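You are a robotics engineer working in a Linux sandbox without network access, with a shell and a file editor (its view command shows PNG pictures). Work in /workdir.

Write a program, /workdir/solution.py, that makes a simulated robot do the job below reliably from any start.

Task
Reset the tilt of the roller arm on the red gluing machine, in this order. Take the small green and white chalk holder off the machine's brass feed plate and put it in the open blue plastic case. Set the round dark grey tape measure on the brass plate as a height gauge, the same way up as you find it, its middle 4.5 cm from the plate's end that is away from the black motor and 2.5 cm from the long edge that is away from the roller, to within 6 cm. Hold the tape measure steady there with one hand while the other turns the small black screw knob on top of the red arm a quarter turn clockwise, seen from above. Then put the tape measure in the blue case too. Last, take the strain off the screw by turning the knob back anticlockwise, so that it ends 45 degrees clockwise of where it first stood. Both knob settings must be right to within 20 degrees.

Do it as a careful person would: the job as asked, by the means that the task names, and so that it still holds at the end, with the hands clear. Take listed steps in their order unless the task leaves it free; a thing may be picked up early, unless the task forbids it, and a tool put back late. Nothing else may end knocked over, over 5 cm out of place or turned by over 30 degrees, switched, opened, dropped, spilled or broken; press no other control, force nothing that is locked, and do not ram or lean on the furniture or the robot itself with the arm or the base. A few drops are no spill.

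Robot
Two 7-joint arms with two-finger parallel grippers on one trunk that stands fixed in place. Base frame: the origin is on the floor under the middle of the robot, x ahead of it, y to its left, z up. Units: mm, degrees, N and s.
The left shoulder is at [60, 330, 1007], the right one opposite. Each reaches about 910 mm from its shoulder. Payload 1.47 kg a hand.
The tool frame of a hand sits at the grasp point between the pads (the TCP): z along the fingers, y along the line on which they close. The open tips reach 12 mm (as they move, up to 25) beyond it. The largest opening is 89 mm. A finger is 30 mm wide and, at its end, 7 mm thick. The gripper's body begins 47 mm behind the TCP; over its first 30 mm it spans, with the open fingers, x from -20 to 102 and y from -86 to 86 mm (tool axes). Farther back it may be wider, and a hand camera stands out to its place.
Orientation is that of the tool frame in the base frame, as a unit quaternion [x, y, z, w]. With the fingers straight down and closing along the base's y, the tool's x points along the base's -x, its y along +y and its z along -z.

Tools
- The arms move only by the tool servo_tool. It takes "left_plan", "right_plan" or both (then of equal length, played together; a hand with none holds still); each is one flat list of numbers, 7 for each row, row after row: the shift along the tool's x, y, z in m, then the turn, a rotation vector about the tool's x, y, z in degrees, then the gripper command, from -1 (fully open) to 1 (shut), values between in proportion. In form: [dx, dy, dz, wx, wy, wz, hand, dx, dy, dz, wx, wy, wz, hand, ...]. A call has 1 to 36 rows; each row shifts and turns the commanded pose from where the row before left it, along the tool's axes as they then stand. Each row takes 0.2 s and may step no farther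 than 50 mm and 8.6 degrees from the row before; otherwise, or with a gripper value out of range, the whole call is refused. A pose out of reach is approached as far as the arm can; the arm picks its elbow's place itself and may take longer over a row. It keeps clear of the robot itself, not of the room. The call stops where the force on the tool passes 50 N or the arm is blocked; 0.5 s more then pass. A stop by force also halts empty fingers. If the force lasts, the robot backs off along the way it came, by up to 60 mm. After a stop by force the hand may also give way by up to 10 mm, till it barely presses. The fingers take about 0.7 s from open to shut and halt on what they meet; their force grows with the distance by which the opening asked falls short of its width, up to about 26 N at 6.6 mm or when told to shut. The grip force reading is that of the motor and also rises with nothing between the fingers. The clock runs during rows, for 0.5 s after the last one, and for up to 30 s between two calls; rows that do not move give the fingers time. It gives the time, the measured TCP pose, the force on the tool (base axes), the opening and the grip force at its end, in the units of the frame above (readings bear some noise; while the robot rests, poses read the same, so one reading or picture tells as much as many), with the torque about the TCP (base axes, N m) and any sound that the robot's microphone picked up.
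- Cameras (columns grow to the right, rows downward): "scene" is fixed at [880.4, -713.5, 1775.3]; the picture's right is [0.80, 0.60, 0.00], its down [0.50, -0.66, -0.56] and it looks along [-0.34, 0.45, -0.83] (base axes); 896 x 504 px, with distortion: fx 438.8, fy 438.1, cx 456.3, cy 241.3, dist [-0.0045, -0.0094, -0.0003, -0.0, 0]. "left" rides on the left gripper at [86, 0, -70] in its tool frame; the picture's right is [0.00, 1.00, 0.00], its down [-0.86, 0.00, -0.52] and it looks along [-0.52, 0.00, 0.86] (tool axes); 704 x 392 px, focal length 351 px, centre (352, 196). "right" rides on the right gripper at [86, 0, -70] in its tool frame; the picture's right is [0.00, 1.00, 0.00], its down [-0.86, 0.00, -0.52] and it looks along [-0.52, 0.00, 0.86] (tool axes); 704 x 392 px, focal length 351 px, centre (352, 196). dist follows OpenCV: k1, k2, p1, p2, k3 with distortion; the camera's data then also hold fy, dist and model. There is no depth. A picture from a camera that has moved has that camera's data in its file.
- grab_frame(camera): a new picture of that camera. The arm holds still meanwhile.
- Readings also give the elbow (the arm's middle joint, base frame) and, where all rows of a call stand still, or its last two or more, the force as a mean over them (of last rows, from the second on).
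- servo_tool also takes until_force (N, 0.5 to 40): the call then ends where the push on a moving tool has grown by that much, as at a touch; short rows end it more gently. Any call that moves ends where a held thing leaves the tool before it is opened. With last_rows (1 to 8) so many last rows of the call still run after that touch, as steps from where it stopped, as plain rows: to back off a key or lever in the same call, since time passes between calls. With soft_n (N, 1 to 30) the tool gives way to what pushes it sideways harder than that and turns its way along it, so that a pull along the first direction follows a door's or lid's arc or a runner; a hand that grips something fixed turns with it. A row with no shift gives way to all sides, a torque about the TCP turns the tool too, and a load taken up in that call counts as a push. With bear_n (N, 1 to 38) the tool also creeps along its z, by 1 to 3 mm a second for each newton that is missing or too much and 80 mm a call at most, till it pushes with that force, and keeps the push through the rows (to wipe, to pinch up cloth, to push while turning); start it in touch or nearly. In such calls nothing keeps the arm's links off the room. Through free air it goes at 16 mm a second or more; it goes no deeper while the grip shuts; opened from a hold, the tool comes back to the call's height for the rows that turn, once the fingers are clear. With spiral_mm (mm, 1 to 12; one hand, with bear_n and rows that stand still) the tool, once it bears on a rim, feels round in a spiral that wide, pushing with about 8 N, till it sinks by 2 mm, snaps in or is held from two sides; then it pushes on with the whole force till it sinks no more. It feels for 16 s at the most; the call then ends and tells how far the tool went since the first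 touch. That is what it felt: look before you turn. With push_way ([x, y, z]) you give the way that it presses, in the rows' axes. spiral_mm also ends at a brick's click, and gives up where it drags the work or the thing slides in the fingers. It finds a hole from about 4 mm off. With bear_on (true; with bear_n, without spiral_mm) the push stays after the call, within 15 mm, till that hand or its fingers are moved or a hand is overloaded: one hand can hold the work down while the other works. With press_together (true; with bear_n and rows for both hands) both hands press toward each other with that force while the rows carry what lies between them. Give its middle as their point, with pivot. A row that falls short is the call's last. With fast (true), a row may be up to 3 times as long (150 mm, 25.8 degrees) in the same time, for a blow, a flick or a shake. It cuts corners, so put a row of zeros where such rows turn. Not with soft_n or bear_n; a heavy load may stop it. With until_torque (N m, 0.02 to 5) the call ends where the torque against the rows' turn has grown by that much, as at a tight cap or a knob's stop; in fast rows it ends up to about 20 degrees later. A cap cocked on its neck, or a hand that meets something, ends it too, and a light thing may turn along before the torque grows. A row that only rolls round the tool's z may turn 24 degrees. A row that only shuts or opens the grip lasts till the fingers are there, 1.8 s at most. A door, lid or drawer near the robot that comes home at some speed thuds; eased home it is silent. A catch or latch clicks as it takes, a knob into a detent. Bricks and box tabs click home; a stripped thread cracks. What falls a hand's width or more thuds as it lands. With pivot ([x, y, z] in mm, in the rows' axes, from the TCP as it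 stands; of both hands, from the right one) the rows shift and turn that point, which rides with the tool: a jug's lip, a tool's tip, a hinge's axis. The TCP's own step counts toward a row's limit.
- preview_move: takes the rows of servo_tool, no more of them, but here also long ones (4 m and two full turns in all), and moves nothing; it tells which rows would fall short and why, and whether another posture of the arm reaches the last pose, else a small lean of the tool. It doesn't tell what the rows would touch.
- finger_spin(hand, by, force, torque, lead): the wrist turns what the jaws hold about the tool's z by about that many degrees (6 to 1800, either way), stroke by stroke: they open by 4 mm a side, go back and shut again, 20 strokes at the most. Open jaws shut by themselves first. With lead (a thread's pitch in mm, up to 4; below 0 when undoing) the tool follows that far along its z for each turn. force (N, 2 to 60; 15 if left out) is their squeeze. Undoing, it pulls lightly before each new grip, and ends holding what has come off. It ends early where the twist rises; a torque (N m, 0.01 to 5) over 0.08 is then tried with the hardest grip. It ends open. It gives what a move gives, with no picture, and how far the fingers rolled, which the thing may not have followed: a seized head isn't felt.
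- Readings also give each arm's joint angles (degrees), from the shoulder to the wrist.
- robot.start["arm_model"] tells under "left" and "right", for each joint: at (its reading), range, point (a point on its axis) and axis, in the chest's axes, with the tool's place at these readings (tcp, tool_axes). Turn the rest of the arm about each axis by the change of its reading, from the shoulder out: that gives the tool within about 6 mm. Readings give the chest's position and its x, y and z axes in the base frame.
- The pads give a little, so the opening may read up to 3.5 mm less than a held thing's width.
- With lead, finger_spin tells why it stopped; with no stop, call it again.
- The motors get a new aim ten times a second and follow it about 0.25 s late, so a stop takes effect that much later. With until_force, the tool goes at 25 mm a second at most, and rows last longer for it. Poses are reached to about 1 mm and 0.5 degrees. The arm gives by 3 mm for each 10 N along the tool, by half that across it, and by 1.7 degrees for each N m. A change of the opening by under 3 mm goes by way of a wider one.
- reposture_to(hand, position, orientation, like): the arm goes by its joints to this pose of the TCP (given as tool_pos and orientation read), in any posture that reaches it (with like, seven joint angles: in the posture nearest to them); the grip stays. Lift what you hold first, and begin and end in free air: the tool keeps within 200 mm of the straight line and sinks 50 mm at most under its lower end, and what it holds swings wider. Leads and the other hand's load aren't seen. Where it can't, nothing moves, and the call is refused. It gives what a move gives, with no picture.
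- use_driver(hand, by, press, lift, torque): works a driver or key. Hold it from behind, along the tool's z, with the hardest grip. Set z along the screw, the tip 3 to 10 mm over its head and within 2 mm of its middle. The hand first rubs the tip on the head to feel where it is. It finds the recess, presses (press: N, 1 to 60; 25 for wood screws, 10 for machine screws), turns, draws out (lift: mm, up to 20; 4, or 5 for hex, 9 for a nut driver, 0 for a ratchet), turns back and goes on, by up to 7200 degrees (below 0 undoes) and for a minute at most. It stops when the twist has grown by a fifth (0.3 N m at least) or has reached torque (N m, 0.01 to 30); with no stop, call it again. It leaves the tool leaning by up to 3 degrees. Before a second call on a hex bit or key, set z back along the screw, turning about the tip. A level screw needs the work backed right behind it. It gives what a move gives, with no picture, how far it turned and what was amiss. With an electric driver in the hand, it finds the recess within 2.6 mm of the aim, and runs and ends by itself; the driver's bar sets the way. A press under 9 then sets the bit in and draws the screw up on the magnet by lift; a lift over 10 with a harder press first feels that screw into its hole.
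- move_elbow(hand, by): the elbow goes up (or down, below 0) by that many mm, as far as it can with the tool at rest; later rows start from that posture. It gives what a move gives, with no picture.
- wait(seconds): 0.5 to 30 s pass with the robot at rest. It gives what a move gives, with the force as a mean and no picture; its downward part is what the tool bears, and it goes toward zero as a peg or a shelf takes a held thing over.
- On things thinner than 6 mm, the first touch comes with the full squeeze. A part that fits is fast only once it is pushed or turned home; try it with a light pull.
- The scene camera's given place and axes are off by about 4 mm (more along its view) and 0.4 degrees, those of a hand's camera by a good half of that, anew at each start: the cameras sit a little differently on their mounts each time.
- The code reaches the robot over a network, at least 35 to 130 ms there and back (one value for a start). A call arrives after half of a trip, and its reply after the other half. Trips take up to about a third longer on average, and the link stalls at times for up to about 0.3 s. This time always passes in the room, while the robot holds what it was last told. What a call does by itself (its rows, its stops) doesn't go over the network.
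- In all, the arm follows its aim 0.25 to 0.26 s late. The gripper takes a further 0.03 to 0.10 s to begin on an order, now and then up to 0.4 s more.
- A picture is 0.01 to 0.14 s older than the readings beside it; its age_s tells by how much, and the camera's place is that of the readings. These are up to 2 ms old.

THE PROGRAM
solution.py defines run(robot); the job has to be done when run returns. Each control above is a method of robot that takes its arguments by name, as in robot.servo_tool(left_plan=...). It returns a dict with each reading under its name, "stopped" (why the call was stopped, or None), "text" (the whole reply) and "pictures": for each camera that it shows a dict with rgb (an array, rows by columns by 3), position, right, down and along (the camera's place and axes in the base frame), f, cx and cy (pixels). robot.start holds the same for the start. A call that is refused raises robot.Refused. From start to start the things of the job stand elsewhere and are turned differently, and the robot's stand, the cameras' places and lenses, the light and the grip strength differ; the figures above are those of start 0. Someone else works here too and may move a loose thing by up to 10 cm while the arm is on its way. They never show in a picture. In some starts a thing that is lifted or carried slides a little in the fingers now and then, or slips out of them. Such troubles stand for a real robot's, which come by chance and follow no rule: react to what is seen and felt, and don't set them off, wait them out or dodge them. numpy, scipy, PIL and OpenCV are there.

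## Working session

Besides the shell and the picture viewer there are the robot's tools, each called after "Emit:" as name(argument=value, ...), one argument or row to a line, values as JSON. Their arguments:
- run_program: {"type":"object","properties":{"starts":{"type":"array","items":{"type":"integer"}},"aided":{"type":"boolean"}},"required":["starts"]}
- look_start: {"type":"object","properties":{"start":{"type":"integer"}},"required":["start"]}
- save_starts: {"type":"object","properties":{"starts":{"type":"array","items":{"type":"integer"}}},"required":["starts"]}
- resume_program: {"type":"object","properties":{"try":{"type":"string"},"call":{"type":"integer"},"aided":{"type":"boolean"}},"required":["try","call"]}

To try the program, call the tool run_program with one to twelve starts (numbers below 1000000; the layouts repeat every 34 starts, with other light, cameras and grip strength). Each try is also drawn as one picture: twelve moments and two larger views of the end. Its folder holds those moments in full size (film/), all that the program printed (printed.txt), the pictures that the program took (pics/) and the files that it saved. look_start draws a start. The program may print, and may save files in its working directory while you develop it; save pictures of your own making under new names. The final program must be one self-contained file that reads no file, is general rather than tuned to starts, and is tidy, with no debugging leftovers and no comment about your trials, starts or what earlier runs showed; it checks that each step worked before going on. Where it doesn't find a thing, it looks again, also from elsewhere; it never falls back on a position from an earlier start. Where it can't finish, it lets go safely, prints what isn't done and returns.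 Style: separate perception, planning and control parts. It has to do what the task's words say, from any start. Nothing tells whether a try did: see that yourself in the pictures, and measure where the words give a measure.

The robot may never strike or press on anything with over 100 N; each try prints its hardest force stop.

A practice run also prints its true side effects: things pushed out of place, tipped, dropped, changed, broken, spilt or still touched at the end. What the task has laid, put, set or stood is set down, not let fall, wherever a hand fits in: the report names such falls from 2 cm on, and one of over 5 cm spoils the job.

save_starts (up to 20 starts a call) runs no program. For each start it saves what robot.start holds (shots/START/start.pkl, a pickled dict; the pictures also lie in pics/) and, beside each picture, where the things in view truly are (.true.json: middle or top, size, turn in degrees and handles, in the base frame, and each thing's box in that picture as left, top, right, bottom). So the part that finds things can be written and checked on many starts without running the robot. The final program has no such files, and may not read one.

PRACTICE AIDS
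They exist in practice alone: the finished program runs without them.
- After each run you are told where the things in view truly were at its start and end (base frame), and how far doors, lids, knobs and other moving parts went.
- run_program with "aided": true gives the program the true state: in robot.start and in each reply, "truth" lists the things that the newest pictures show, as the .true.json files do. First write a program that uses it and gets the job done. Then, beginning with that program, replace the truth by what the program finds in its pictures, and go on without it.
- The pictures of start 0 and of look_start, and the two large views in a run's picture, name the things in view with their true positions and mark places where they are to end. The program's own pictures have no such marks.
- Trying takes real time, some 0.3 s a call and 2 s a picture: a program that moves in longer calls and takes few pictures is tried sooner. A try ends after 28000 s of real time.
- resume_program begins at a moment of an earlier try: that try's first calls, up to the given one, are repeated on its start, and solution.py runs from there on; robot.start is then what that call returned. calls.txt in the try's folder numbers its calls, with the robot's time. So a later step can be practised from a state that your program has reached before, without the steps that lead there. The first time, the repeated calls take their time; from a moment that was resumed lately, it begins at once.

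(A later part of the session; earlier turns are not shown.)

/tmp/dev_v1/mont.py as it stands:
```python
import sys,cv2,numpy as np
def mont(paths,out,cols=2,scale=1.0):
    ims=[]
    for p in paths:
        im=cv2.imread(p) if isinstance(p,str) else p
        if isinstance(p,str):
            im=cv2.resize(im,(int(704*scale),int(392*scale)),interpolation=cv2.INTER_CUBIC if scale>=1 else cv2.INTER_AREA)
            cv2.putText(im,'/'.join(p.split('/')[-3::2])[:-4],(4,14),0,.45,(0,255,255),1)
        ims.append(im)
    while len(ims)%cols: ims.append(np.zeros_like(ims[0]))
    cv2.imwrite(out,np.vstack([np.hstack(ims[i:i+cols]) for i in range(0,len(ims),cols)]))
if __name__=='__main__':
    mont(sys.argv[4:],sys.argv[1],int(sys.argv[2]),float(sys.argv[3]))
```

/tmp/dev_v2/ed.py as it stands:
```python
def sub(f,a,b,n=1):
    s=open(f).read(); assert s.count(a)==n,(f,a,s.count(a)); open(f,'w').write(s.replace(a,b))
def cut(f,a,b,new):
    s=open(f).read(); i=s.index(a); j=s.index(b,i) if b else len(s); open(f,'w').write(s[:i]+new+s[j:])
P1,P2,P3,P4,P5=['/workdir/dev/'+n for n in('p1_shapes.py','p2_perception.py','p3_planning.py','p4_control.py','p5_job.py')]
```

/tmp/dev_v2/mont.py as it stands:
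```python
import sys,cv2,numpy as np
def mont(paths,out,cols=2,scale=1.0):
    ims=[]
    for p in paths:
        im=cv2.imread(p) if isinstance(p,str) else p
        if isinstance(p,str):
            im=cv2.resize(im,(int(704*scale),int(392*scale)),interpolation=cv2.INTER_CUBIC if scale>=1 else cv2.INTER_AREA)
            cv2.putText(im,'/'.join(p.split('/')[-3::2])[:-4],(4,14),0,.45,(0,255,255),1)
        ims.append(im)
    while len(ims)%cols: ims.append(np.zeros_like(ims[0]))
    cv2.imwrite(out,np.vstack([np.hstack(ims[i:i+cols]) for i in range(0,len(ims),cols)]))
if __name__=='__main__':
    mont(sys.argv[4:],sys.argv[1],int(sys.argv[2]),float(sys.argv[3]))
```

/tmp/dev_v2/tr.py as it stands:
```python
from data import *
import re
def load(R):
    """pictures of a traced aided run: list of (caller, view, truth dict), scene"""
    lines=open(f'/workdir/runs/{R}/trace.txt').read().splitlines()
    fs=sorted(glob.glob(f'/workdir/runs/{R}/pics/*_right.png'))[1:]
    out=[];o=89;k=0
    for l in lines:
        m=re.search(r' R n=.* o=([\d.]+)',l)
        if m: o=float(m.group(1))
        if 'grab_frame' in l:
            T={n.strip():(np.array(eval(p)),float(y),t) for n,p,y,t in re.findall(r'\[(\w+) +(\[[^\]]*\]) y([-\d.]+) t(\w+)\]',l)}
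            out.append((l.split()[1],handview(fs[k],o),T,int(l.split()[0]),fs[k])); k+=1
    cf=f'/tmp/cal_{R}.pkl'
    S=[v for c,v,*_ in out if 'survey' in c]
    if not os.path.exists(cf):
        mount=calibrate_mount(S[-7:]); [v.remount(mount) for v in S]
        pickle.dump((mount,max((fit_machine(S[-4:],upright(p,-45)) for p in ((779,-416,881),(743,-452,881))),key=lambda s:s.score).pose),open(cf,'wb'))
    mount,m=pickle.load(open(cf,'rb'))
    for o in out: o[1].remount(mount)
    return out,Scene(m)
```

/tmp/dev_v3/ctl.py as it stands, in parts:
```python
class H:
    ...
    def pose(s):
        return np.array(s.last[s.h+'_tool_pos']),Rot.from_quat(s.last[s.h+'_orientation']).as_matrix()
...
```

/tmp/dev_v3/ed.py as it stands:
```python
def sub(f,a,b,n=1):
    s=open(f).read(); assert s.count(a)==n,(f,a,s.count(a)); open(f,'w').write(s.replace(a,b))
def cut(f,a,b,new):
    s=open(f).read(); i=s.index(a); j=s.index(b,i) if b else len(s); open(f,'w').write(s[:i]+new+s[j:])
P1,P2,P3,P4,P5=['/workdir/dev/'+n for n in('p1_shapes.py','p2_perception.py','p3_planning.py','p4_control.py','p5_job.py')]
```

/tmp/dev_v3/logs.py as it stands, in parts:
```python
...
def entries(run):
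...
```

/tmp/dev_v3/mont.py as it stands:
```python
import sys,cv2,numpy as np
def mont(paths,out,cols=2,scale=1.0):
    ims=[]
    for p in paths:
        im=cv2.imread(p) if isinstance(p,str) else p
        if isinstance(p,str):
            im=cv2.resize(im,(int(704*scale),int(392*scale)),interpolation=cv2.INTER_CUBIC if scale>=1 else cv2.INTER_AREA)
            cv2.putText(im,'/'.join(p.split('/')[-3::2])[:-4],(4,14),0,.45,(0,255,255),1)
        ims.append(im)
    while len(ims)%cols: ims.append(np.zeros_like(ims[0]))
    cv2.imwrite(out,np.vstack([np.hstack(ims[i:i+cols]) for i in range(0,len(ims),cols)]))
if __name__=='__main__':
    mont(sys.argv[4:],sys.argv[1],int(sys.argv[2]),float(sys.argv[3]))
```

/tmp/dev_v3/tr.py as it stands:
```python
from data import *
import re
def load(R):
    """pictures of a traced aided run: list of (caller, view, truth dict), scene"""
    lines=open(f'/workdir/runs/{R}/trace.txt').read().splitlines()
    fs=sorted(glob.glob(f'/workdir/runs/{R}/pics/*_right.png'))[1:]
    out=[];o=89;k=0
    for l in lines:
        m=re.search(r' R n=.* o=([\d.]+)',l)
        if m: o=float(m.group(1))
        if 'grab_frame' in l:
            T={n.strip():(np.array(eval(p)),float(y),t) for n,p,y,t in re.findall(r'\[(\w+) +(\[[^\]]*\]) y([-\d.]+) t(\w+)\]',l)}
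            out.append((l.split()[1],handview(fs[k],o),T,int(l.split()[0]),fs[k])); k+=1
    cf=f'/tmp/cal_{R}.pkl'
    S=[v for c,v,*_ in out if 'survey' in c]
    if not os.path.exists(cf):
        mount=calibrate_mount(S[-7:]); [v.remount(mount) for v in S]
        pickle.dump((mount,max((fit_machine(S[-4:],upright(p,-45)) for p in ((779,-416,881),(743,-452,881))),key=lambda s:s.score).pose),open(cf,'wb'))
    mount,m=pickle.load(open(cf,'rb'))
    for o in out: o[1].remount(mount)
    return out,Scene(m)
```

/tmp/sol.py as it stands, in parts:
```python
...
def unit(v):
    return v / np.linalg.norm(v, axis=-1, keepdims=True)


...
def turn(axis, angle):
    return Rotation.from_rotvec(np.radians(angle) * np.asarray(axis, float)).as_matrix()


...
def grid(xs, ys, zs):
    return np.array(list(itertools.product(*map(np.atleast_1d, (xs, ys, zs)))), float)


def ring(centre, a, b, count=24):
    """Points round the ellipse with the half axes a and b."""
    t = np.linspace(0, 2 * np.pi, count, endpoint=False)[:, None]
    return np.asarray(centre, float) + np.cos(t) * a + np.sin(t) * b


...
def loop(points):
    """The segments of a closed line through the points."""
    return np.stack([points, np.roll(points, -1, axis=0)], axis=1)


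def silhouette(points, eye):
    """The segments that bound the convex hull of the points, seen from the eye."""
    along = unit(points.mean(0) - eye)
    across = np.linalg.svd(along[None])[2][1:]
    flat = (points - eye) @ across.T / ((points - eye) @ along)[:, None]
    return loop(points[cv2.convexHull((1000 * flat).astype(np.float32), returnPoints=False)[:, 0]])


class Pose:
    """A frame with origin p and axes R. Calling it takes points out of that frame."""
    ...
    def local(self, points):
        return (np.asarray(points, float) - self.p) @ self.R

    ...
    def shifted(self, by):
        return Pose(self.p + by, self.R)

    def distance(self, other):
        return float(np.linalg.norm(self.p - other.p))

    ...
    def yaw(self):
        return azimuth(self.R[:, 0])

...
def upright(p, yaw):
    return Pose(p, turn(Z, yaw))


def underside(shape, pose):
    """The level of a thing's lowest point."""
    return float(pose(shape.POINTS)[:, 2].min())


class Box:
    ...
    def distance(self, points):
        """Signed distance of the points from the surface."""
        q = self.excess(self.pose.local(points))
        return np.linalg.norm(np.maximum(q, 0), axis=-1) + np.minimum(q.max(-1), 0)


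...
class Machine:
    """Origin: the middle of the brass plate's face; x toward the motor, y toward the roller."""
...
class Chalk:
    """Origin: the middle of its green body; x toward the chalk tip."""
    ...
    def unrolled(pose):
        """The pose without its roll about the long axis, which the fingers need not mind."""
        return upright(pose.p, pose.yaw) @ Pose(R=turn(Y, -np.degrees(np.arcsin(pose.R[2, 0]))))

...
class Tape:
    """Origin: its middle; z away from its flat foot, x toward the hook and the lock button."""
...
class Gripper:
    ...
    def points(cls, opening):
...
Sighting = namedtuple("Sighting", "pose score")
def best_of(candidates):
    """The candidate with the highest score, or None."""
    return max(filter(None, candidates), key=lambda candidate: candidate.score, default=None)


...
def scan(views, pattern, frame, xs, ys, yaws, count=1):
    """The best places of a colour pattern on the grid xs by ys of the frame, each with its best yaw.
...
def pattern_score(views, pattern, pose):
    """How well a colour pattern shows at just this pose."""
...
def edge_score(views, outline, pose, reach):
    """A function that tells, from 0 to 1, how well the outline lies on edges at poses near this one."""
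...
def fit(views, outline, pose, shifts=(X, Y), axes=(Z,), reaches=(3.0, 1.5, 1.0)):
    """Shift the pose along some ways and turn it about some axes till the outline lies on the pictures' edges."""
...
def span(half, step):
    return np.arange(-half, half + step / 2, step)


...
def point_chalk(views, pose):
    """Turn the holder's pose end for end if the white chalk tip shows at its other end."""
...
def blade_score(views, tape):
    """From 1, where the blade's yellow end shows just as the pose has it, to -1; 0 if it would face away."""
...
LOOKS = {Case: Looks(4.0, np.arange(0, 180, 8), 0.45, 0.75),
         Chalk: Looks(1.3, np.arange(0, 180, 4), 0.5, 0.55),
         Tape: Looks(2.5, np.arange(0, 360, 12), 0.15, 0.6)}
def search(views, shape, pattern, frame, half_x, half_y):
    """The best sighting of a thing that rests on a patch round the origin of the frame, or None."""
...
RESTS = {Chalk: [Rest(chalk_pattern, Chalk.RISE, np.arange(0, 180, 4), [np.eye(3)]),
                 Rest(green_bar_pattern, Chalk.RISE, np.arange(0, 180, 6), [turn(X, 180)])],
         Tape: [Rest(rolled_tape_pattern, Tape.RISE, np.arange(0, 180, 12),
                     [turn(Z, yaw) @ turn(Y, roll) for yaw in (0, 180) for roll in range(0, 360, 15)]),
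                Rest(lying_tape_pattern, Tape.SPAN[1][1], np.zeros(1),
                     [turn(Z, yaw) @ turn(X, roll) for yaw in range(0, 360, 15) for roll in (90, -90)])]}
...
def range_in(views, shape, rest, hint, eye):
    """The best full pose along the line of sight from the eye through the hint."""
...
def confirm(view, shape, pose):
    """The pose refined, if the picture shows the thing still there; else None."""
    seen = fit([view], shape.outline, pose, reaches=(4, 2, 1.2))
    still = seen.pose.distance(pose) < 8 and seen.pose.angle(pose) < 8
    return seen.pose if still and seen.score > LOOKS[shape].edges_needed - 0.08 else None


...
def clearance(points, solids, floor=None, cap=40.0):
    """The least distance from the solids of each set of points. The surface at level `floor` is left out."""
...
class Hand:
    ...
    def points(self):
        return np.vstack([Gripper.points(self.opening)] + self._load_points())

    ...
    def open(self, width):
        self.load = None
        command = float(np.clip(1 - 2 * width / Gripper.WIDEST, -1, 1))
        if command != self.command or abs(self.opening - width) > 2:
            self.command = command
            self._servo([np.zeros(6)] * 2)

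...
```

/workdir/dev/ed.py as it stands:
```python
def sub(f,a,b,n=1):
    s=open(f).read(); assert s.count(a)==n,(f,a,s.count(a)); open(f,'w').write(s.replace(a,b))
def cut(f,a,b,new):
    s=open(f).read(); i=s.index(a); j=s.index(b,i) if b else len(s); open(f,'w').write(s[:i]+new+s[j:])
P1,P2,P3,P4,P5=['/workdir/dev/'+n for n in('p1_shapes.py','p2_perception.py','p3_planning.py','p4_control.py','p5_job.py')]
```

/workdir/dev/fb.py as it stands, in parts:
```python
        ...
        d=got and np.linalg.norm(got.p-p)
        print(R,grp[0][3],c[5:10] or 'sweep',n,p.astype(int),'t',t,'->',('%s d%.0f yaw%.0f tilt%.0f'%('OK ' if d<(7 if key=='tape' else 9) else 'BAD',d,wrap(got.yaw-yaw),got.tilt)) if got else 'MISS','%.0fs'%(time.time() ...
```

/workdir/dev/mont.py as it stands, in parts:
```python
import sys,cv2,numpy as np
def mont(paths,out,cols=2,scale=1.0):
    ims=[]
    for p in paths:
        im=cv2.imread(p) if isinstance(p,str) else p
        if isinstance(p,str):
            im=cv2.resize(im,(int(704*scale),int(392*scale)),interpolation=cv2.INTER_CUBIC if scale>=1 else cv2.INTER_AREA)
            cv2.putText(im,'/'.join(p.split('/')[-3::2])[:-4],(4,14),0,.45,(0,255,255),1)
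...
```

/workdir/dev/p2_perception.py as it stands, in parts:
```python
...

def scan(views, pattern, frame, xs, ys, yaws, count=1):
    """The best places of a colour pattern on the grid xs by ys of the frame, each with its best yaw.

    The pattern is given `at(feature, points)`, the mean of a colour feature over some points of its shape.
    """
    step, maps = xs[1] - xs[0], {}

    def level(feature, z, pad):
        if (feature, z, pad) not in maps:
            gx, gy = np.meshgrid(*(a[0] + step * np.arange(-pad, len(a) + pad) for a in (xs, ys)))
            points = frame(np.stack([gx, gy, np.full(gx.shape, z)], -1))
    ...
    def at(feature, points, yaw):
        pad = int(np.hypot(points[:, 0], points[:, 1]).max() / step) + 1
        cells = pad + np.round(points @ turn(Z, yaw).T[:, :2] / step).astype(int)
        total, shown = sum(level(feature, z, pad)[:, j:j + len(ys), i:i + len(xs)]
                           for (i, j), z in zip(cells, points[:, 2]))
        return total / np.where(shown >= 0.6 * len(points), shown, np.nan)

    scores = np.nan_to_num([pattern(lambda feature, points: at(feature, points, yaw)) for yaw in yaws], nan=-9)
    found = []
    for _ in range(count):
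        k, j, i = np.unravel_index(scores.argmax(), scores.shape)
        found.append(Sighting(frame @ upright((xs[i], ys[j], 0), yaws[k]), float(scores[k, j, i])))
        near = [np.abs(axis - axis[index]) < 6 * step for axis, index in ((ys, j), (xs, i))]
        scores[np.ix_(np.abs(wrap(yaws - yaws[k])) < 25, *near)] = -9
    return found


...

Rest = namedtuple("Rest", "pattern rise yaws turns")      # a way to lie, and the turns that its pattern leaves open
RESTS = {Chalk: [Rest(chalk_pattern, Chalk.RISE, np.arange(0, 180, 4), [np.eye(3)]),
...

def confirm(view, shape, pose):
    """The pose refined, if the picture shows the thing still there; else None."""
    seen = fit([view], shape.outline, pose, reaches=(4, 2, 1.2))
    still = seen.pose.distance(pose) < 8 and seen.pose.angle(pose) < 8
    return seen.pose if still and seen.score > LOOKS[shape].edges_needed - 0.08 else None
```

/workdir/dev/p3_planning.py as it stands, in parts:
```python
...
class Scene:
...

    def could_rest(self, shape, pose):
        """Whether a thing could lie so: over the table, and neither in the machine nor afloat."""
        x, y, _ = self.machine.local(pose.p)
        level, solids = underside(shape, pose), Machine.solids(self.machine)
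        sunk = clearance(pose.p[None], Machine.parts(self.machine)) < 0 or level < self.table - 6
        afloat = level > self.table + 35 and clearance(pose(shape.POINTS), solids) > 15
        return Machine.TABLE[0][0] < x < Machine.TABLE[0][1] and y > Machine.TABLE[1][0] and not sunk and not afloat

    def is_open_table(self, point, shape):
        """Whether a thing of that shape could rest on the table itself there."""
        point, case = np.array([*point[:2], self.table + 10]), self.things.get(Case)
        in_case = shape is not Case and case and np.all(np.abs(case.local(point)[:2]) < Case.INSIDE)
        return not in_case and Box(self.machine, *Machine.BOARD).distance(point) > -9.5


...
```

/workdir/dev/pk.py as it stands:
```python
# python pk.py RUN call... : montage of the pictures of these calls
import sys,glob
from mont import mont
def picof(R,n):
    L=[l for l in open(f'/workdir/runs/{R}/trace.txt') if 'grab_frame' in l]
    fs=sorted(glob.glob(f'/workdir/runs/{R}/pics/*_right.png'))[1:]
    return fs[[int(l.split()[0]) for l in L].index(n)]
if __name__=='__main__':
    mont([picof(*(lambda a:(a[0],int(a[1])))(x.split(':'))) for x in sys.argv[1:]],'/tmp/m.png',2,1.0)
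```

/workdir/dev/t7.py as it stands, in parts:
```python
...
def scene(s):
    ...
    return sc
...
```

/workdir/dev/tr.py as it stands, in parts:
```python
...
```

```bash
cd /workdir/dev; grep -n 'grab_frame' ../runs/025_start57/trace.txt | awk -F: '$1>=145 && $1<=275' | cut -c1-110 | head -30; python pk.py 025_start57:149 025_start57:151 025_start57:265 025_start57:267
```

```text
149:149 look<look_from<look_closely<locate<set_gauge grab_frame  [chalk [576.0, -23.0, 729.0] y-127.0 t0] [blu
151:151 look<look_from<look_closely<locate<set_gauge grab_frame  [chalk [576.0, -23.0, 729.0] y-127.0 t0] [blu
154:154 look<look_from<look_closely<locate<set_gauge grab_frame  [chalk [576.0, -23.0, 729.0] y-127.0 t0] [blu
156:156 look<look_from<look_round<likely_places<locate grab_frame  [chalk [576.0, -23.0, 729.0] y-127.0 t0] [b
158:158 look<look_from<look_round<likely_places<locate grab_frame  [chalk [576.0, -23.0, 729.0] y-127.0 t0] [b
161:161 look<look_from<look_round<likely_places<locate grab_frame  [chalk [576.0, -23.0, 729.0] y-127.0 t0] [b
164:164 look<look_from<sweep<likely_places<locate grab_frame  [chalk [576.0, -23.0, 729.0] y-127.0 t0] [blue  
166:166 look<look_from<sweep<likely_places<locate grab_frame  [chalk [576.0, -23.0, 729.0] y-127.0 t0] [blue  
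169:169 look<look_from<sweep<likely_places<locate grab_frame  [chalk [576.0, -23.0, 729.0] y-127.0 t0] [blue  
172:172 look<look_from<sweep<likely_places<locate grab_frame  [chalk [576.0, -23.0, 729.0] y-127.0 t0] [blue  
174:174 look<look_from<sweep<likely_places<locate grab_frame  [chalk [576.0, -23.0, 729.0] y-127.0 t0] [blue  
176:176 look<look_from<sweep<likely_places<locate grab_frame  [chalk [576.0, -23.0, 729.0] y-127.0 t0] [blue  
179:179 look<look_from<sweep<likely_places<locate grab_frame  [chalk [576.0, -23.0, 729.0] y-127.0 t0] [blue  
182:182 look<look_from<look_closely<locate<set_gauge grab_frame  [chalk [576.0, -23.0, 729.0] y-127.0 t0] [blu
184:184 look<look_from<look_closely<locate<set_gauge grab_frame  [chalk [576.0, -23.0, 729.0] y-127.0 t0] [blu
186:186 look<look_from<look_closely<locate<set_gauge grab_frame  [chalk [576.0, -23.0, 729.0] y-127.0 t0] [blu
188:188 look<look_from<look_round<likely_places<locate grab_frame  [chalk [576.0, -23.0, 729.0] y-127.0 t0] [b
190:190 look<look_from<look_round<likely_places<locate grab_frame  [chalk [576.0, -23.0, 729.0] y-127.0 t0] [b
193:193 look<look_from<look_round<likely_places<locate grab_frame  [chalk [576.0, -23.0, 729.0] y-127.0 t0] [b
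196:196 look<look_from<sweep<likely_places<locate grab_frame  [chalk [576.0, -23.0, 729.0] y-127.0 t0] [blue  
198:198 look<look_from<sweep<likely_places<locate grab_frame  [chalk [576.0, -23.0, 729.0] y-127.0 t0] [blue  
201:201 look<look_from<sweep<likely_places<locate grab_frame  [chalk [576.0, -23.0, 729.0] y-127.0 t0] [blue  
203:203 look<look_from<sweep<likely_places<locate grab_frame  [chalk [576.0, -23.0, 729.0] y-127.0 t0] [blue  
206:206 look<look_from<sweep<likely_places<locate grab_frame  [chalk [576.0, -23.0, 729.0] y-127.0 t0] [blue  
208:208 look<look_from<sweep<likely_places<locate grab_frame  [chalk [576.0, -23.0, 729.0] y-127.0 t0] [blue  
210:210 look<look_from<sweep<likely_places<locate grab_frame  [chalk [576.0, -23.0, 729.0] y-127.0 t0] [blue  
213:213 look<look_from<look_closely<locate<set_gauge grab_frame  [chalk [576.0, -23.0, 729.0] y-127.0 t0] [blu
216:216 look<look_from<look_closely<locate<set_gauge grab_frame  [chalk [576.0, -23.0, 729.0] y-127.0 t0] [blu
218:218 look<look_from<look_closely<locate<set_gauge grab_frame  [chalk [576.0, -23.0, 729.0] y-127.0 t0] [blu
221:221 look<look_from<look_round<likely_places<locate grab_frame  [chalk [576.0, -23.0, 729.0] y-127.0 t0] [bTraceback (most recent call last):
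  File "/workdir/dev/pk.py", line 9, in <module>
    mont([picof(*(lambda a:(a[0],int(a[1])))(x.split(':'))) for x in sys.argv[1:]],'/tmp/m.png',2,1.0)
          ~~~~~^^^^^^^^^^^^^^^^^^^^^^^^^^^^^^^^^^^^^^^^^^^^
  File "/workdir/dev/pk.py", line 7, in picof
    return fs[[int(l.split()[0]) for l in L].index(n)]
              ~~~~~~~~~~~~~~~~~~~~~~~~~~~~~~~~~~~~^^^
ValueError: 267 is not in list
```

```bash
cd /workdir/dev; grep 'grab_frame' ../runs/025_start57/trace.txt | awk '$1>=262 && $1<=272 {print $1}' | tr '\n' ' '; python pk.py 025_start57:149 025_start57:151 025_start57:154 025_start57:265; cat logs.py; cat t20.py | head -30
```

```text
265 268 272 import json, glob, numpy as np
def entries(run):
    L=json.load(open(f'/workdir/runs/{run}/log.json'))
    fs=sorted(glob.glob(f'/workdir/runs/{run}/pics/*_right.json'))
    pos=[np.array(json.load(open(f))['position']) for f in fs]
    k=0
    for e in L:
        while np.linalg.norm(pos[k]-e['cam'])>0.11: k+=1
        e['file']=fs[k][:-5]+'.png'; k+=1
    return L
if __name__=='__main__':
    import sys
    for e in entries(sys.argv[1]): print(e['tag'],e['file'][-13:-10],end='; ')
from tr import *
R='025_start57'; out,sc=load(R); V={n:v for c,v,T,n,f in out}
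c=np.array([554,-226,754.])
for name,ns in (('close',(149,151,154)),('round',(156,158,161)),('good',(245,248))):
    W=[V[n] for n in ns]
    for v,n in zip(W,ns):
        for level in sc.table+np.array([5,35]):
            rest=RESTS[Tape][0]
            h,=scan([v],rest.pattern,Pose((*c[:2],level+rest.rise)),span(30,2.5),span(30,2.5),rest.yaws)
            g,=scan([v],rest.pattern,Pose((*c[:2],level+rest.rise)),span(250,2.5),span(250,2.5),rest.yaws)
            r=range_in(W,Tape,rest,h.pose,v.pose.p)
            print(name,n,round(level),'near %.2f'%h.score,h.pose.p-c,h.pose.yaw,'global %.2f'%g.score,g.pose.p-c,'| range %.2f'%r.score,r.pose.p-c,round(r.pose.tilt))
```

View /tmp/m.png

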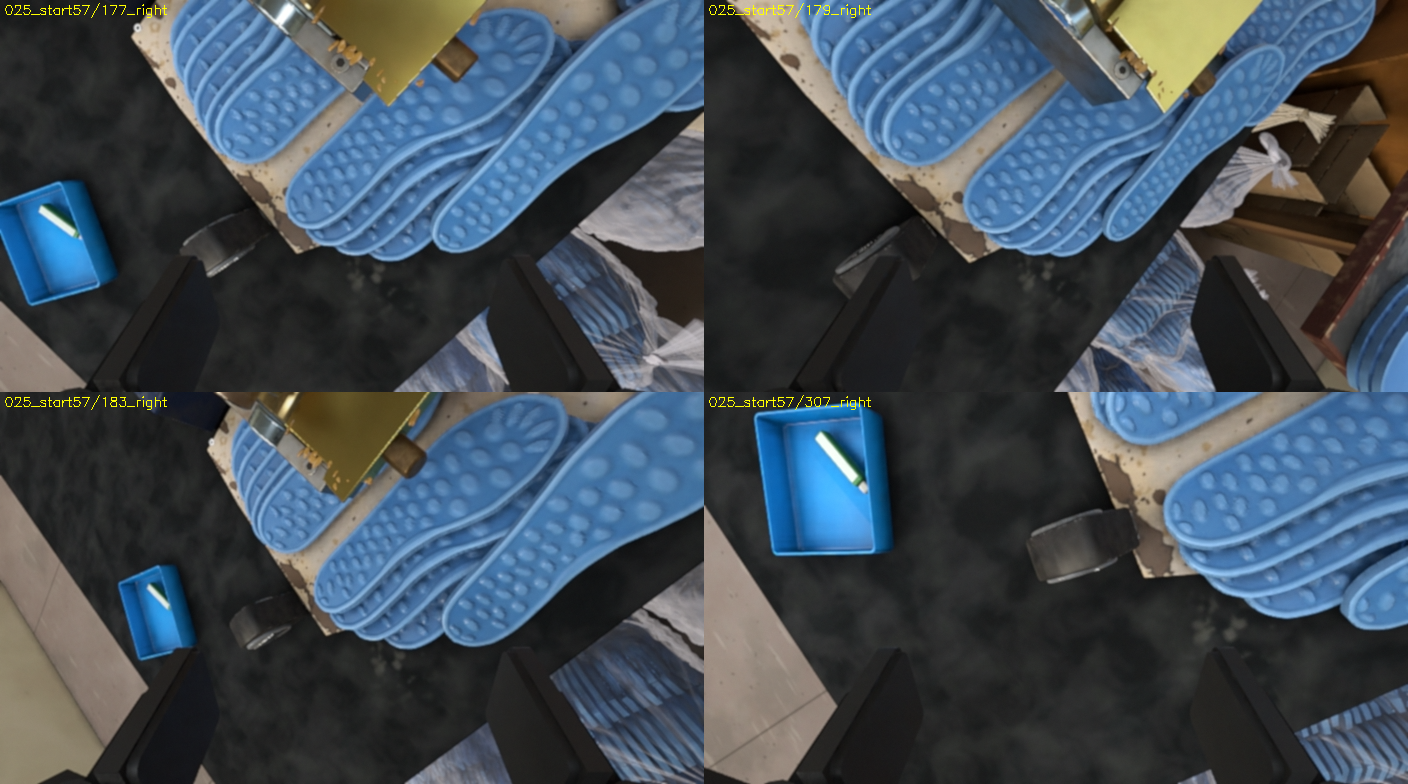

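```bash
cd /workdir/dev; grep -l 016 *.py; sed -n 1,40p t10.py | cut -c1-220; python - <<'E'
from logs import *
for r in ('016_start1','016_start34'):
    L=entries(r); print(r,[ (e['tag']) for e in L][7:],list(L[8].keys()))
E
```

```text
t10.py
t11.py
t12.py
t8.py
from t8 import *
import sys
ims=[]
for R,tags in (('016_start34',('turned0','turned1','lying')),('016_start1',('turned0',))):
  L=entries(R)
  for tag in tags:
    E=[e for e in L if e['tag']==tag]; V=[cal(e) for e in E]; t=E[0]['truth']['tape measure']; sc=Scene(Pose(*E[0]['machine']))
    c=np.array(t['centre'])
    print(R,tag,t['tilt'],t['yaw'],'plain:',[(p:=find([v],Tape,sc,c,160)) and round(fit([v],Tape.outline,p).score,2) for v in V[:3]])
    for W,half,mid in ((V[:2],160,c+(30,20,0)),(V[3:],450,np.array([570,-140,0.]))):
        t0=time.time(); p=find_fallen(W,Tape,sc,mid,half,find(W,Tape,sc,mid,half))
        print('   ',p and (p.p-c,round(p.tilt),round(p.yaw),round(fit(W,Tape.outline,p,reaches=(1,)).score,2)),round(time.time()-t0,1))
        ims+=[draw(v,Tape.outline,p or Pose(c),60,200) for v in W[-2:]]
cv2.imwrite('m0.png',np.vstack([np.hstack(ims[k:k+8]) for k in (0,8)]))
016_start1 ['turned0', 'turned0'] ['tag', 'opening', 'p', 'R', 'truth', 'cam', 'mount', 'machine', 'file']
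016_start34 ['turned0', 'turned0', 'pre', 'held', 'held', 'turned1', 'turned1', 'turned1', 'turned1', 'turned1', 'turned1', 'lying', 'lying', 'lying', 'lying', 'lying', 'lying', 'heldchalk'] ['tag', 'opening', 'p', 'R', 'truth', 'cam', 'mount', 'machine', 'file']
```

```bash
cd /workdir/dev; cat > t20.py <<'E'
from tr import *
R='025_start57'; out,sc=load(R); V={n:v for c,v,T,n,f in out}
for name,ns,c in (('close',(149,151,154),(554,-226,754.)),('round',(156,158,161),(554,-226,754.)),('late',(265,268,272),(551,-238,755.))):
    W=[V[n] for n in ns]; c=np.array(c)
    for v,n in zip(W,ns):
        rest=RESTS[Tape][0]; level=sc.table+5
        h,=scan([v],rest.pattern,Pose((*c[:2],level+rest.rise)),span(30,2.5),span(30,2.5),rest.yaws)
        G=scan([v],rest.pattern,Pose((*c[:2],level+rest.rise)),span(200,2.5),span(200,2.5),rest.yaws,count=3)
        print(name,n,'near %.2f'%h.score,(h.pose.p-c)[:2],h.pose.yaw.__round__(),'|',[('%.2f'%g.score,*sc.machine.local(g.pose.p)[:2].round().astype(int).tolist()) for g in G])
print([(n,T['tape']) for c,v,T,n,f in out if n in(149,265)])
E
python t20.py
```

```text
close 149 near 0.49 [10.  -7.5] 0 | [('0.80', -94, 56), ('0.57', -121, 15), ('0.56', -100, 36)]
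close 151 near 0.34 [ 25. -30.] 96 | [('0.84', -264, -160), ('0.78', -63, 17), ('0.67', -59, -8)]
close 154 near 0.76 [-5. -5.] 60 | [('0.76', -294, 18), ('0.74', -103, 4), ('0.70', -296, 20)]
round 156 near 0.83 [-2.5 -5. ] 36 | [('0.83', -292, 20), ('0.79', -296, 17), ('0.76', -299, 6)]
round 158 near 0.87 [-5.  5.] 96 | [('0.94', -57, 26), ('0.87', -301, 25), ('0.83', -57, 15)]
round 161 near 0.88 [5. 5.] 48 | [('0.88', -294, 33), ('0.86', -296, 31), ('0.86', -294, 33)]
late 265 near 0.79 [ 0.  12.5] 60 | [('0.79', -297, 24), ('0.78', -293, 20), ('0.75', -297, 20)]
late 268 near 0.74 [-10.  10.] 120 | [('0.87', -180, -142), ('0.74', -302, 15), ('0.69', -304, 24)]
late 272 near 0.43 [  5. -25.] 132 | [('0.65', -169, -125), ('0.64', -155, -135), ('0.60', -187, -121)]
[(149, (array([ 554., -226.,  754.]), -63.0, '103')), (265, (array([ 551., -238.,  755.]), -57.0, '116'))]
```

```bash
cd /workdir/dev; cat > t20.py <<'E'
from tr import *
R='025_start57'; out,sc=load(R); V={n:v for c,v,T,n,f in out}
def disc(eye):
    band=[ring((0,y,0),34.5*X,34.5*Z) for y in(-14,14)]; caps=[ring((0,y,0),24*X,24*Z) for y in(-19.5,19.5)]
    seams=np.concatenate([loop(ring((0,y,0),27*X,27*Z)) for y in(-16.3,16.3)])
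    lines=[silhouette(np.vstack(band+caps),eye)]
    for marks,normals in((seams,seams.mean(1)*(1,0,1)),(seams,seams.mean(1)*(0,1,0)/2.5)):
        lines.append(marks[np.sum(unit(normals)*unit(eye-marks.mean(1)),1)>(0.5 if np.any(normals[...,1]) else .3)])
    return np.concatenate(lines)
for name,ns,c in (('close',(149,151),(554,-226,754.)),('close',(149,151,154),(554,-226,754.)),('round',(156,158,161),(554,-226,754.)),('late',(265,268),(551,-238,755.)),('late',(265,268,272),(551,-238,755.))):
    W=[V[n] for n in ns]; c=np.array(c); rest=RESTS[Tape][0]
    G=scan(W,rest.pattern,Pose((*c[:2],sc.table+rest.rise)),span(200,2.5),span(200,2.5),rest.yaws,count=3)
    print(name,[('%.2f'%g.score,*(g.pose.p-c)[:2].round().astype(int).tolist(),round(g.pose.yaw)) for g in G])
    h,=scan(W,rest.pattern,Pose((*c[:2],sc.table+rest.rise)),span(30,2.5),span(30,2.5),rest.yaws)
    t0=time.time()
    S=[fit(W,disc,upright(h.pose.p,y),(X,Y,Z),(Z,),(7,4)) for y in range(0,180,30)]
    print('   ',[('%.2f'%s.score,*(s.pose.p-c).round().astype(int).tolist(),round(s.pose.yaw)) for s in S],'%.1fs'%(time.time()-t0))
    b=best_of(S); r=range_in(W,Tape,rest,b.pose,W[0].pose.p); print('   ->%.2f'%r.score,r.pose.p-c,round(r.pose.yaw),round(r.pose.tilt))
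E
python t20.py
```

```text
close [('0.62', -115, -168, 120), ('0.60', -25, -200, 60), ('0.49', 8, -2, 0)]
    [('0.26', -3, 27, -29, -13), ('0.28', -8, 9, -15, 44), ('0.30', 13, -13, 8, 87), ('0.45', 8, -14, 17, 109), ('0.45', 8, -14, 10, 120), ('0.53', 3, -4, 15, 126)] 1.3s
   ->0.68 [ 1.1 -0.6  3. ] 122 27
close [('0.81', -5, -2, 60), ('0.66', 2, 0, 0), ('0.63', 5, 2, 168)]
    [('0.30', 0, 12, -9, 11), ('0.31', -5, 4, -5, 43), ('0.28', -21, 59, -58, 55), ('0.48', 0, -3, 7, 115), ('0.50', -6, 9, -6, 120), ('0.47', 3, -5, 12, 125)] 1.5s
   ->0.69 [ 0.1 -1.   1.1] -63 118
round [('0.77', -2, 2, 84), ('0.76', -2, 0, 36), ('0.70', -5, 2, 156)]
    [('0.33', -2, 3, -2, 1), ('0.34', -5, 10, -10, 36), ('0.35', -6, 4, -7, 72), ('0.55', 2, -5, 10, 114), ('0.57', 2, -4, 6, 118), ('0.54', 2, -4, 9, 120)] 1.7s
   ->0.66 [-0.5 -0.6  0.5] -60 129
late [('0.72', -2, 15, 72), ('0.67', -10, 8, 168), ('0.67', -10, 8, 120)]
    [('0.28', 4, 11, 3, 19), ('0.31', 4, 12, 4, 21), ('0.25', -2, 16, -6, 67), ('0.62', 0, -1, 9, 124), ('0.60', 0, -1, 11, 123), ('0.50', 3, -6, 25, 120)] 1.0s
   ->0.83 [-0.7  0.3  0.4] -58 115
late [('0.67', -5, 15, 72), ('0.61', -10, 8, 168), ('0.60', -10, 8, 24)]
    [('0.29', 5, 14, 3, 23), ('0.28', 5, 14, 5, 24), ('0.24', -2, 17, -8, 61), ('0.66', -1, -1, 4, 121), ('0.63', 0, -2, 7, 124), ('0.49', 3, -6, 22, 120)] 2.0s
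   ->0.80 [-0.7  0.1  1.8] -58 117
```

```bash
cd /workdir/dev; python - <<'E'
from ed import *
sub(P2,'''def scan(views, pattern, frame, xs, ys, yaws, count=1):
    """The best places of a colour pattern on the grid xs by ys of the frame, each with its best yaw.
''','''def scan(views, pattern, frame, xs, ys, yaws, count=1, allowed=True):
    """The best places of a colour pattern on the allowed part of the frame's grid xs by ys, each with its best yaw.
''')
sub(P2,'''    found = []
    for _ in range(count):
        k, j, i''','''    scores, found = np.where(allowed, scores, -9), []
    for _ in range(count):
        k, j, i''')
cut(P2,'Rest = namedtuple(','def confirm(','''# A way to lie: its pattern with the yaws to scan, and the yaws and turns that the pattern leaves open.
Rest = namedtuple("Rest", "pattern rise yaws open_yaws open_turns")
RESTS = {Chalk: [Rest(chalk_pattern, Chalk.RISE, np.arange(0, 180, 4), (), [np.eye(3)]),
                 Rest(green_bar_pattern, Chalk.RISE, np.arange(0, 180, 6), (), [turn(X, 180)])],
         Tape: [Rest(rolled_tape_pattern, Tape.RISE, np.arange(0, 180, 12), range(0, 180, 30),
                     [turn(Z, yaw) @ turn(Y, roll) for yaw in (0, 180) for roll in range(0, 360, 15)]),
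                Rest(lying_tape_pattern, Tape.SPAN[1][1], np.zeros(1), (),
                     [turn(Z, yaw) @ turn(X, roll) for yaw in range(0, 360, 15) for roll in (90, -90)])]}


def likeness(views, shape, pose, reach=2.0):
    """The pose with how well it explains the pictures."""
    blade = blade_score(views, pose) if shape is Tape else 0
    return Sighting(pose, edge_score(views, shape.outline, pose, reach)(pose) + 0.08 * blade)


def range_in(views, shape, rest, hint, eye):
    """The best full pose along the line of sight from the eye through the hint."""
    ray = (eye - hint.p) / (eye - hint.p)[2]

    def ranged(R):
        pose = hint @ Pose(R=R)
        return max((pose.shifted(up * ray) for up in span(32, 4)), key=edge_score(views, shape.outline, pose, 4.0))

    if rest.open_yaws:
        hint = best_of(fit(views, shape.outline, ranged(turn(Z, yaw)), (X, Y, Z), (Z,), (7, 4))
                       for yaw in rest.open_yaws).pose
    starts = sorted((likeness(views, shape, ranged(R), 4.0) for R in rest.open_turns), key=lambda start: -start.score)
    axes = (Z, hint.R[:, 1]) if shape is Chalk else (X, Y, Z)
    return best_of(likeness(views, shape, fit(views, shape.outline, start.pose, (X, Y, Z), axes, (5, 3, 1.5)).pose)
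                   for start in starts[:4])


def find_fallen(views, shape, scene, middle, half, plain):
    """The pose of a thing that may lie any way up at any level, or None. It takes two pictures or more.

    `plain` is its pose, if any, supposing that it stands as usual; that one is kept unless another is better.
    """
    looks, hints = LOOKS[shape], []
    steps = span(half, max(looks.step, half / 200))
    for rest, level in itertools.product(RESTS[shape], scene.table + np.array([5, 35, Machine.RISE])):
        frame = Pose((*middle[:2], level + rest.rise))
        allowed = scene.has_support(frame(grid(steps, steps, 0)), rest.rise + 20).reshape(len(steps), -1).T
        for view in views if allowed.any() else ():
            hint, = scan([view], rest.pattern, frame, steps, steps, rest.yaws, allowed=allowed)
            if hint.score > looks.pattern_needed:
                hints.append((hint, rest, view.pose.p))
    found = [range_in(views, shape, rest, hint.pose, eye)
             for hint, rest, eye in sorted(hints, key=lambda item: -item[0].score)[:5]]
    best = best_of(seen for seen in found if seen.score > looks.edges_needed and scene.could_rest(shape, seen.pose))
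    if plain and (not best or best.pose.distance(plain) < 6 and best.pose.tilt < 10
                  or likeness(views, shape, plain).score > best.score - 0.02):
        return plain
    if not best:
        return None
    pose = best.pose.shifted(max(0, scene.table - underside(shape, best.pose)) * Z)
    return point_chalk(views, pose) if shape is Chalk else pose


''')
cut(P3,'    def could_rest(self','    def is_open_table','''    def has_support(self, points, within):
        """Which points are over the table and outside the machine, with a surface within that distance."""
        (x, y, z), (xs, ys) = self.machine.local(points).T, Machine.TABLE
        parts, board = (clearance(points[:, None], solids, cap=within)
                        for solids in (Machine.parts(self.machine), [Box(self.machine, *Machine.BOARD)]))
        borne = np.min([parts, board, z + Machine.RISE], 0) < within
        return (xs[0] < x) & (x < xs[1]) & (ys[0] < y) & (parts >= 0) & borne

    def could_rest(self, shape, pose):
        """Whether a thing could lie so: neither sunk nor afloat."""
        level = underside(shape, pose)
        afloat = level > self.table + 35 and clearance(pose(shape.POINTS), Machine.solids(self.machine)) > 15
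        return level > self.table - 6 and not afloat and self.has_support(pose.p[None], 100.0)[0]

''')
E
(timeout 570 python fb.py tape 0 2 > /tmp/fb0.txt 2>&1 & timeout 570 python fb.py tape 1 2 > /tmp/fb1.txt 2>&1; wait); cat /tmp/fb0.txt /tmp/fb1.txt | sort
```

```text
017_start0 70 close 2 [ 421 -122  736] t 90 -> OK  d3 yaw-0 tilt93 16s
022_start11 67 close 2 [ 522 -125  736] t 90 -> OK  d4 yaw1 tilt93 17s
025_start48 189 close 2 [ 696 -266  761] t 63 -> OK  d4 yaw180 tilt68 13s
025_start50 94 close 2 [ 650 -227  760] t 71 -> OK  d0 yaw-0 tilt74 16s
025_start55 107 close 2 [ 582 -140  763] t 90 -> OK  d2 yaw-1 tilt90 17s
025_start55 81 close 2 [ 576 -200  736] t 90 -> OK  d2 yaw-1 tilt92 18s
025_start57 149 close 3 [ 554 -226  754] t 103 -> OK  d2 yaw1 tilt113 44s
025_start57 156 round 3 [ 554 -226  754] t 103 -> OK  d2 yaw2 tilt114 32s
025_start57 164 sweep 3 [ 554 -226  754] t 103 -> OK  d4 yaw-170 tilt0 32s
025_start57 265 close 2 [ 551 -238  755] t 116 -> OK  d2 yaw-1 tilt118 17s
025_start58 101 close 2 [ 707 -279  762] t 61 -> OK  d4 yaw0 tilt63 20s
025_start60 135 close 2 [ 474 -158  736] t 90 -> OK  d1 yaw0 tilt92 15s
025_start60 154 close 2 [ 460 -163  736] t 90 -> OK  d2 yaw0 tilt93 14s
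025_start60 173 close 2 [ 458 -164  736] t 90 -> OK  d4 yaw2 tilt93 14s
```

```bash
cd /workdir; cd dev; (timeout 500 python fb.py chalk > /tmp/fb0.txt 2>&1 &  python - <<'E'
import glob,re,os,numpy as np
rows={0:[],1:[]}
for d in sorted(glob.glob('/workdir/runs/02[1-4]*')):
    L={int(l.split()[0]):l for l in open(d+'/trace.txt')}
    N=[l for l in open(d+'/notes.txt') if 'confirm Case' in l and 'last_look' in L[int(l.split()[0])]]
    for k,l in enumerate(N):
        n=int(l.split()[0]); m=re.search(r'Case \[([^\]]*)\] y(-?\d+).*score ([\d.]+)',l); t=re.search(r'\[blue +(\[[^\]]*\]) y([-\d.]+)',L[n])
        second='settle' in L[n-1]
        if not m: print('NONE',d[-11:],l.strip(),second); continue
        if t: rows[second].append((np.linalg.norm(np.array(m.group(1).split(),float)[:2]-eval(t.group(1))[:2]),abs((float(m.group(2))-float(t.group(2))+90)%180-90),float(m.group(3))))
for k,r in rows.items():
    r=np.array(r); print(k,len(r),'err',np.percentile(r[:,0],[50,90,100]).round(1),'yaw',np.percentile(r[:,1],[50,90,100]),'score',np.percentile(r[:,2],[0,10,50]))
E
wait); cat /tmp/fb0.txt
```

```text
0 73 err [0.9 1.8 3.5] yaw [0. 1. 1.] score [0.86 0.92 0.97]
1 73 err [0.9 1.8 3.9] yaw [0. 1. 1.] score [0.82 0.89 0.95]
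025_start48 38 close 2 [668 -41 726] t 90 -> OK  d6 yaw-1 tilt171 5s
025_start48 66 close 2 [699  45 730] t 90 -> OK  d4 yaw-0 tilt180 5s
025_start49 47 close 2 [ 687 -312  748] t 154 -> OK  d4 yaw-180 tilt156 6s
025_start49 66 close 2 [ 688 -313  748] t 155 -> OK  d5 yaw0 tilt159 7s
025_start49 106 close 2 [ 550 -242  726] t 90 -> OK  d4 yaw2 tilt173 6s
025_start49 123 close 2 [ 493 -164  726] t 90 -> OK  d4 yaw-1 tilt178 5s
025_start49 164 close 2 [516 -55 730] t 90 -> OK  d4 yaw-0 tilt1 5s
025_start51 48 close 3 [ 745 -354  887] t 180 -> BAD d176 yaw-143 tilt23 14s
025_start51 54 round 3 [ 745 -354  887] t 180 -> MISS 20s
025_start51 90 close 2 [ 741 -386  887] t 180 -> OK  d4 yaw-0 tilt180 8s
025_start52 49 close 2 [ 783 -468  887] t 90 -> BAD d148 yaw-179 tilt170 8s
025_start52 67 close 2 [ 762 -475  887] t 90 -> OK  d6 yaw2 tilt177 9s
025_start52 87 close 2 [ 619 -159  726] t 90 -> OK  d5 yaw0 tilt180 10s
025_start52 138 close 2 [634 108 730] t 90 -> OK  d4 yaw-2 tilt171 8s
025_start56 50 close 2 [ 596 -207  726] t 90 -> OK  d6 yaw3 tilt171 12s
025_start56 89 close 2 [678 130 730] t 90 -> OK  d4 yaw0 tilt178 7s
025_start60 38 close 2 [ 691 -307  744] t 24 -> OK  d5 yaw1 tilt4 14s
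025_start60 59 close 2 [710 -96 726] t 90 -> OK  d4 yaw0 tilt179 13s
025_start60 90 close 2 [752 127 730] t 90 -> OK  d4 yaw-1 tilt178 8s
```

```bash
cd /workdir/dev; for r in 51 52; do awk '$1>=45 && $1<=70' ../runs/025_start$r/notes.txt | grep -v NONE | head -5; done; python pk.py 025_start51:48 025_start51:50 025_start52:49 025_start52:51
```

```text
65 find_fallen Chalk [ 724.8 -338.9  726. ] y107 t179 
51 find_fallen Chalk [ 788.1 -531.1  736.7] y154 t173 
55 find_fallen Chalk [ 778.4 -465.9  884.3] y160 t179 
69 find_fallen Chalk [ 757.5 -472.2  884.6] y-19 t178 
```

View /tmp/m.png

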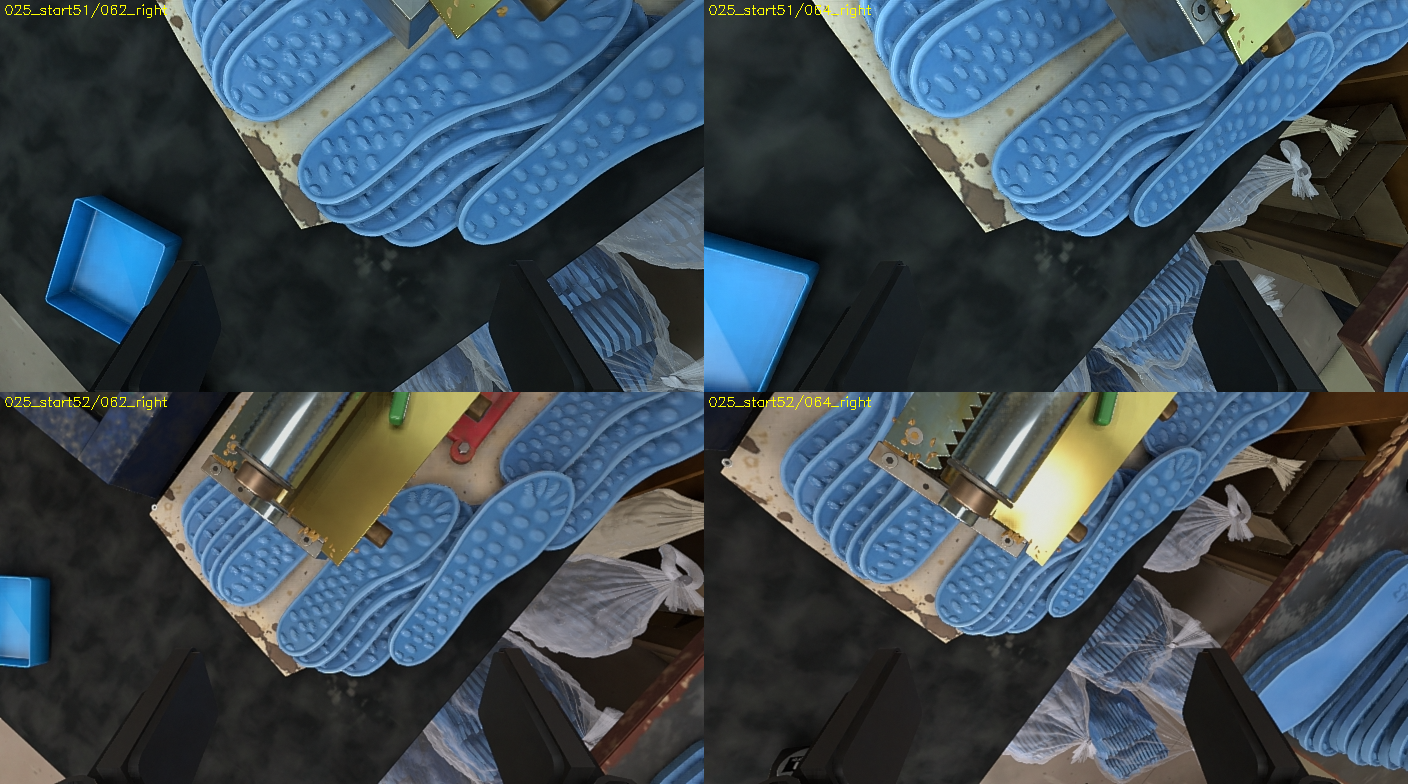

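```bash
cd /workdir/dev; python - <<'E'
s=open('fb.py').read()
s=s.replace("'%.0fs'%(time.time()-t0),flush=True)","'%.0fs'%(time.time()-t0),got and ('e%.2f'%likeness(W[:n],shape,got).score, key=='chalk' and [round(max(pattern_score([v],r.pattern,Chalk.unrolled(got)) for r in RESTS[Chalk]),2) for v in W[:n]]),flush=True)")
open('fb.py','w').write(s)
E
(timeout 570 python fb.py chalk 0 2 > /tmp/fb0.txt 2>&1 & timeout 570 python fb.py chalk 1 2 > /tmp/fb1.txt 2>&1; wait); cat /tmp/fb0.txt /tmp/fb1.txt | sort | cut -c5-
```

```text
start48 38 close 2 [668 -41 726] t 90 -> OK  d6 yaw-1 tilt171 12s ('e0.91', [0.96, 0.79])
start48 66 close 2 [699  45 730] t 90 -> OK  d4 yaw-0 tilt180 10s ('e0.71', [1.0, 0.98])
start49 106 close 2 [ 550 -242  726] t 90 -> OK  d4 yaw2 tilt173 12s ('e0.81', [0.72, 0.86])
start49 123 close 2 [ 493 -164  726] t 90 -> OK  d5 yaw-2 tilt175 13s ('e0.85', [0.46, 1.0])
start49 164 close 2 [516 -55 730] t 90 -> OK  d4 yaw1 tilt177 10s ('e0.67', [1.0, 1.0])
start49 47 close 2 [ 687 -312  748] t 154 -> OK  d2 yaw5 tilt172 14s ('e0.62', [0.82, 0.86])
start49 66 close 2 [ 688 -313  748] t 155 -> OK  d5 yaw0 tilt160 15s ('e0.66', [1.0, 1.0])
start51 48 close 3 [ 745 -354  887] t 180 -> BAD d171 yaw-150 tilt4 27s ('e0.57', [-0.03, -0.1, 0.0])
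start51 54 round 3 [ 745 -354  887] t 180 -> BAD d145 yaw144 tilt29 35s ('e0.56', [0.0, 0.27, 0.27])
start51 90 close 2 [ 741 -386  887] t 180 -> OK  d4 yaw-0 tilt178 16s ('e0.77', [0.73, 0.77])
start52 138 close 2 [634 108 730] t 90 -> OK  d4 yaw-2 tilt171 7s ('e0.67', [1.0, 1.0])
start52 49 close 2 [ 783 -468  887] t 90 -> BAD d148 yaw-179 tilt169 13s ('e0.65', [1.0, 0.0])
start52 67 close 2 [ 762 -475  887] t 90 -> OK  d6 yaw2 tilt177 15s ('e0.70', [1.0, 1.0])
start52 87 close 2 [ 619 -159  726] t 90 -> OK  d5 yaw0 tilt180 13s ('e0.94', [0.95, 0.97])
start56 50 close 2 [ 596 -207  726] t 90 -> OK  d7 yaw3 tilt171 12s ('e0.82', [0.88, 0.96])
start56 89 close 2 [678 130 730] t 90 -> OK  d4 yaw0 tilt178 8s ('e0.73', [1.0, 1.0])
start60 38 close 2 [ 691 -307  744] t 24 -> OK  d5 yaw1 tilt7 13s ('e0.79', [1.16, 1.03])
start60 59 close 2 [710 -96 726] t 90 -> OK  d5 yaw1 tilt180 10s ('e0.93', [1.0, 1.0])
start60 90 close 2 [752 127 730] t 90 -> OK  d4 yaw-1 tilt177 8s ('e0.71', [1.0, 1.0])
```

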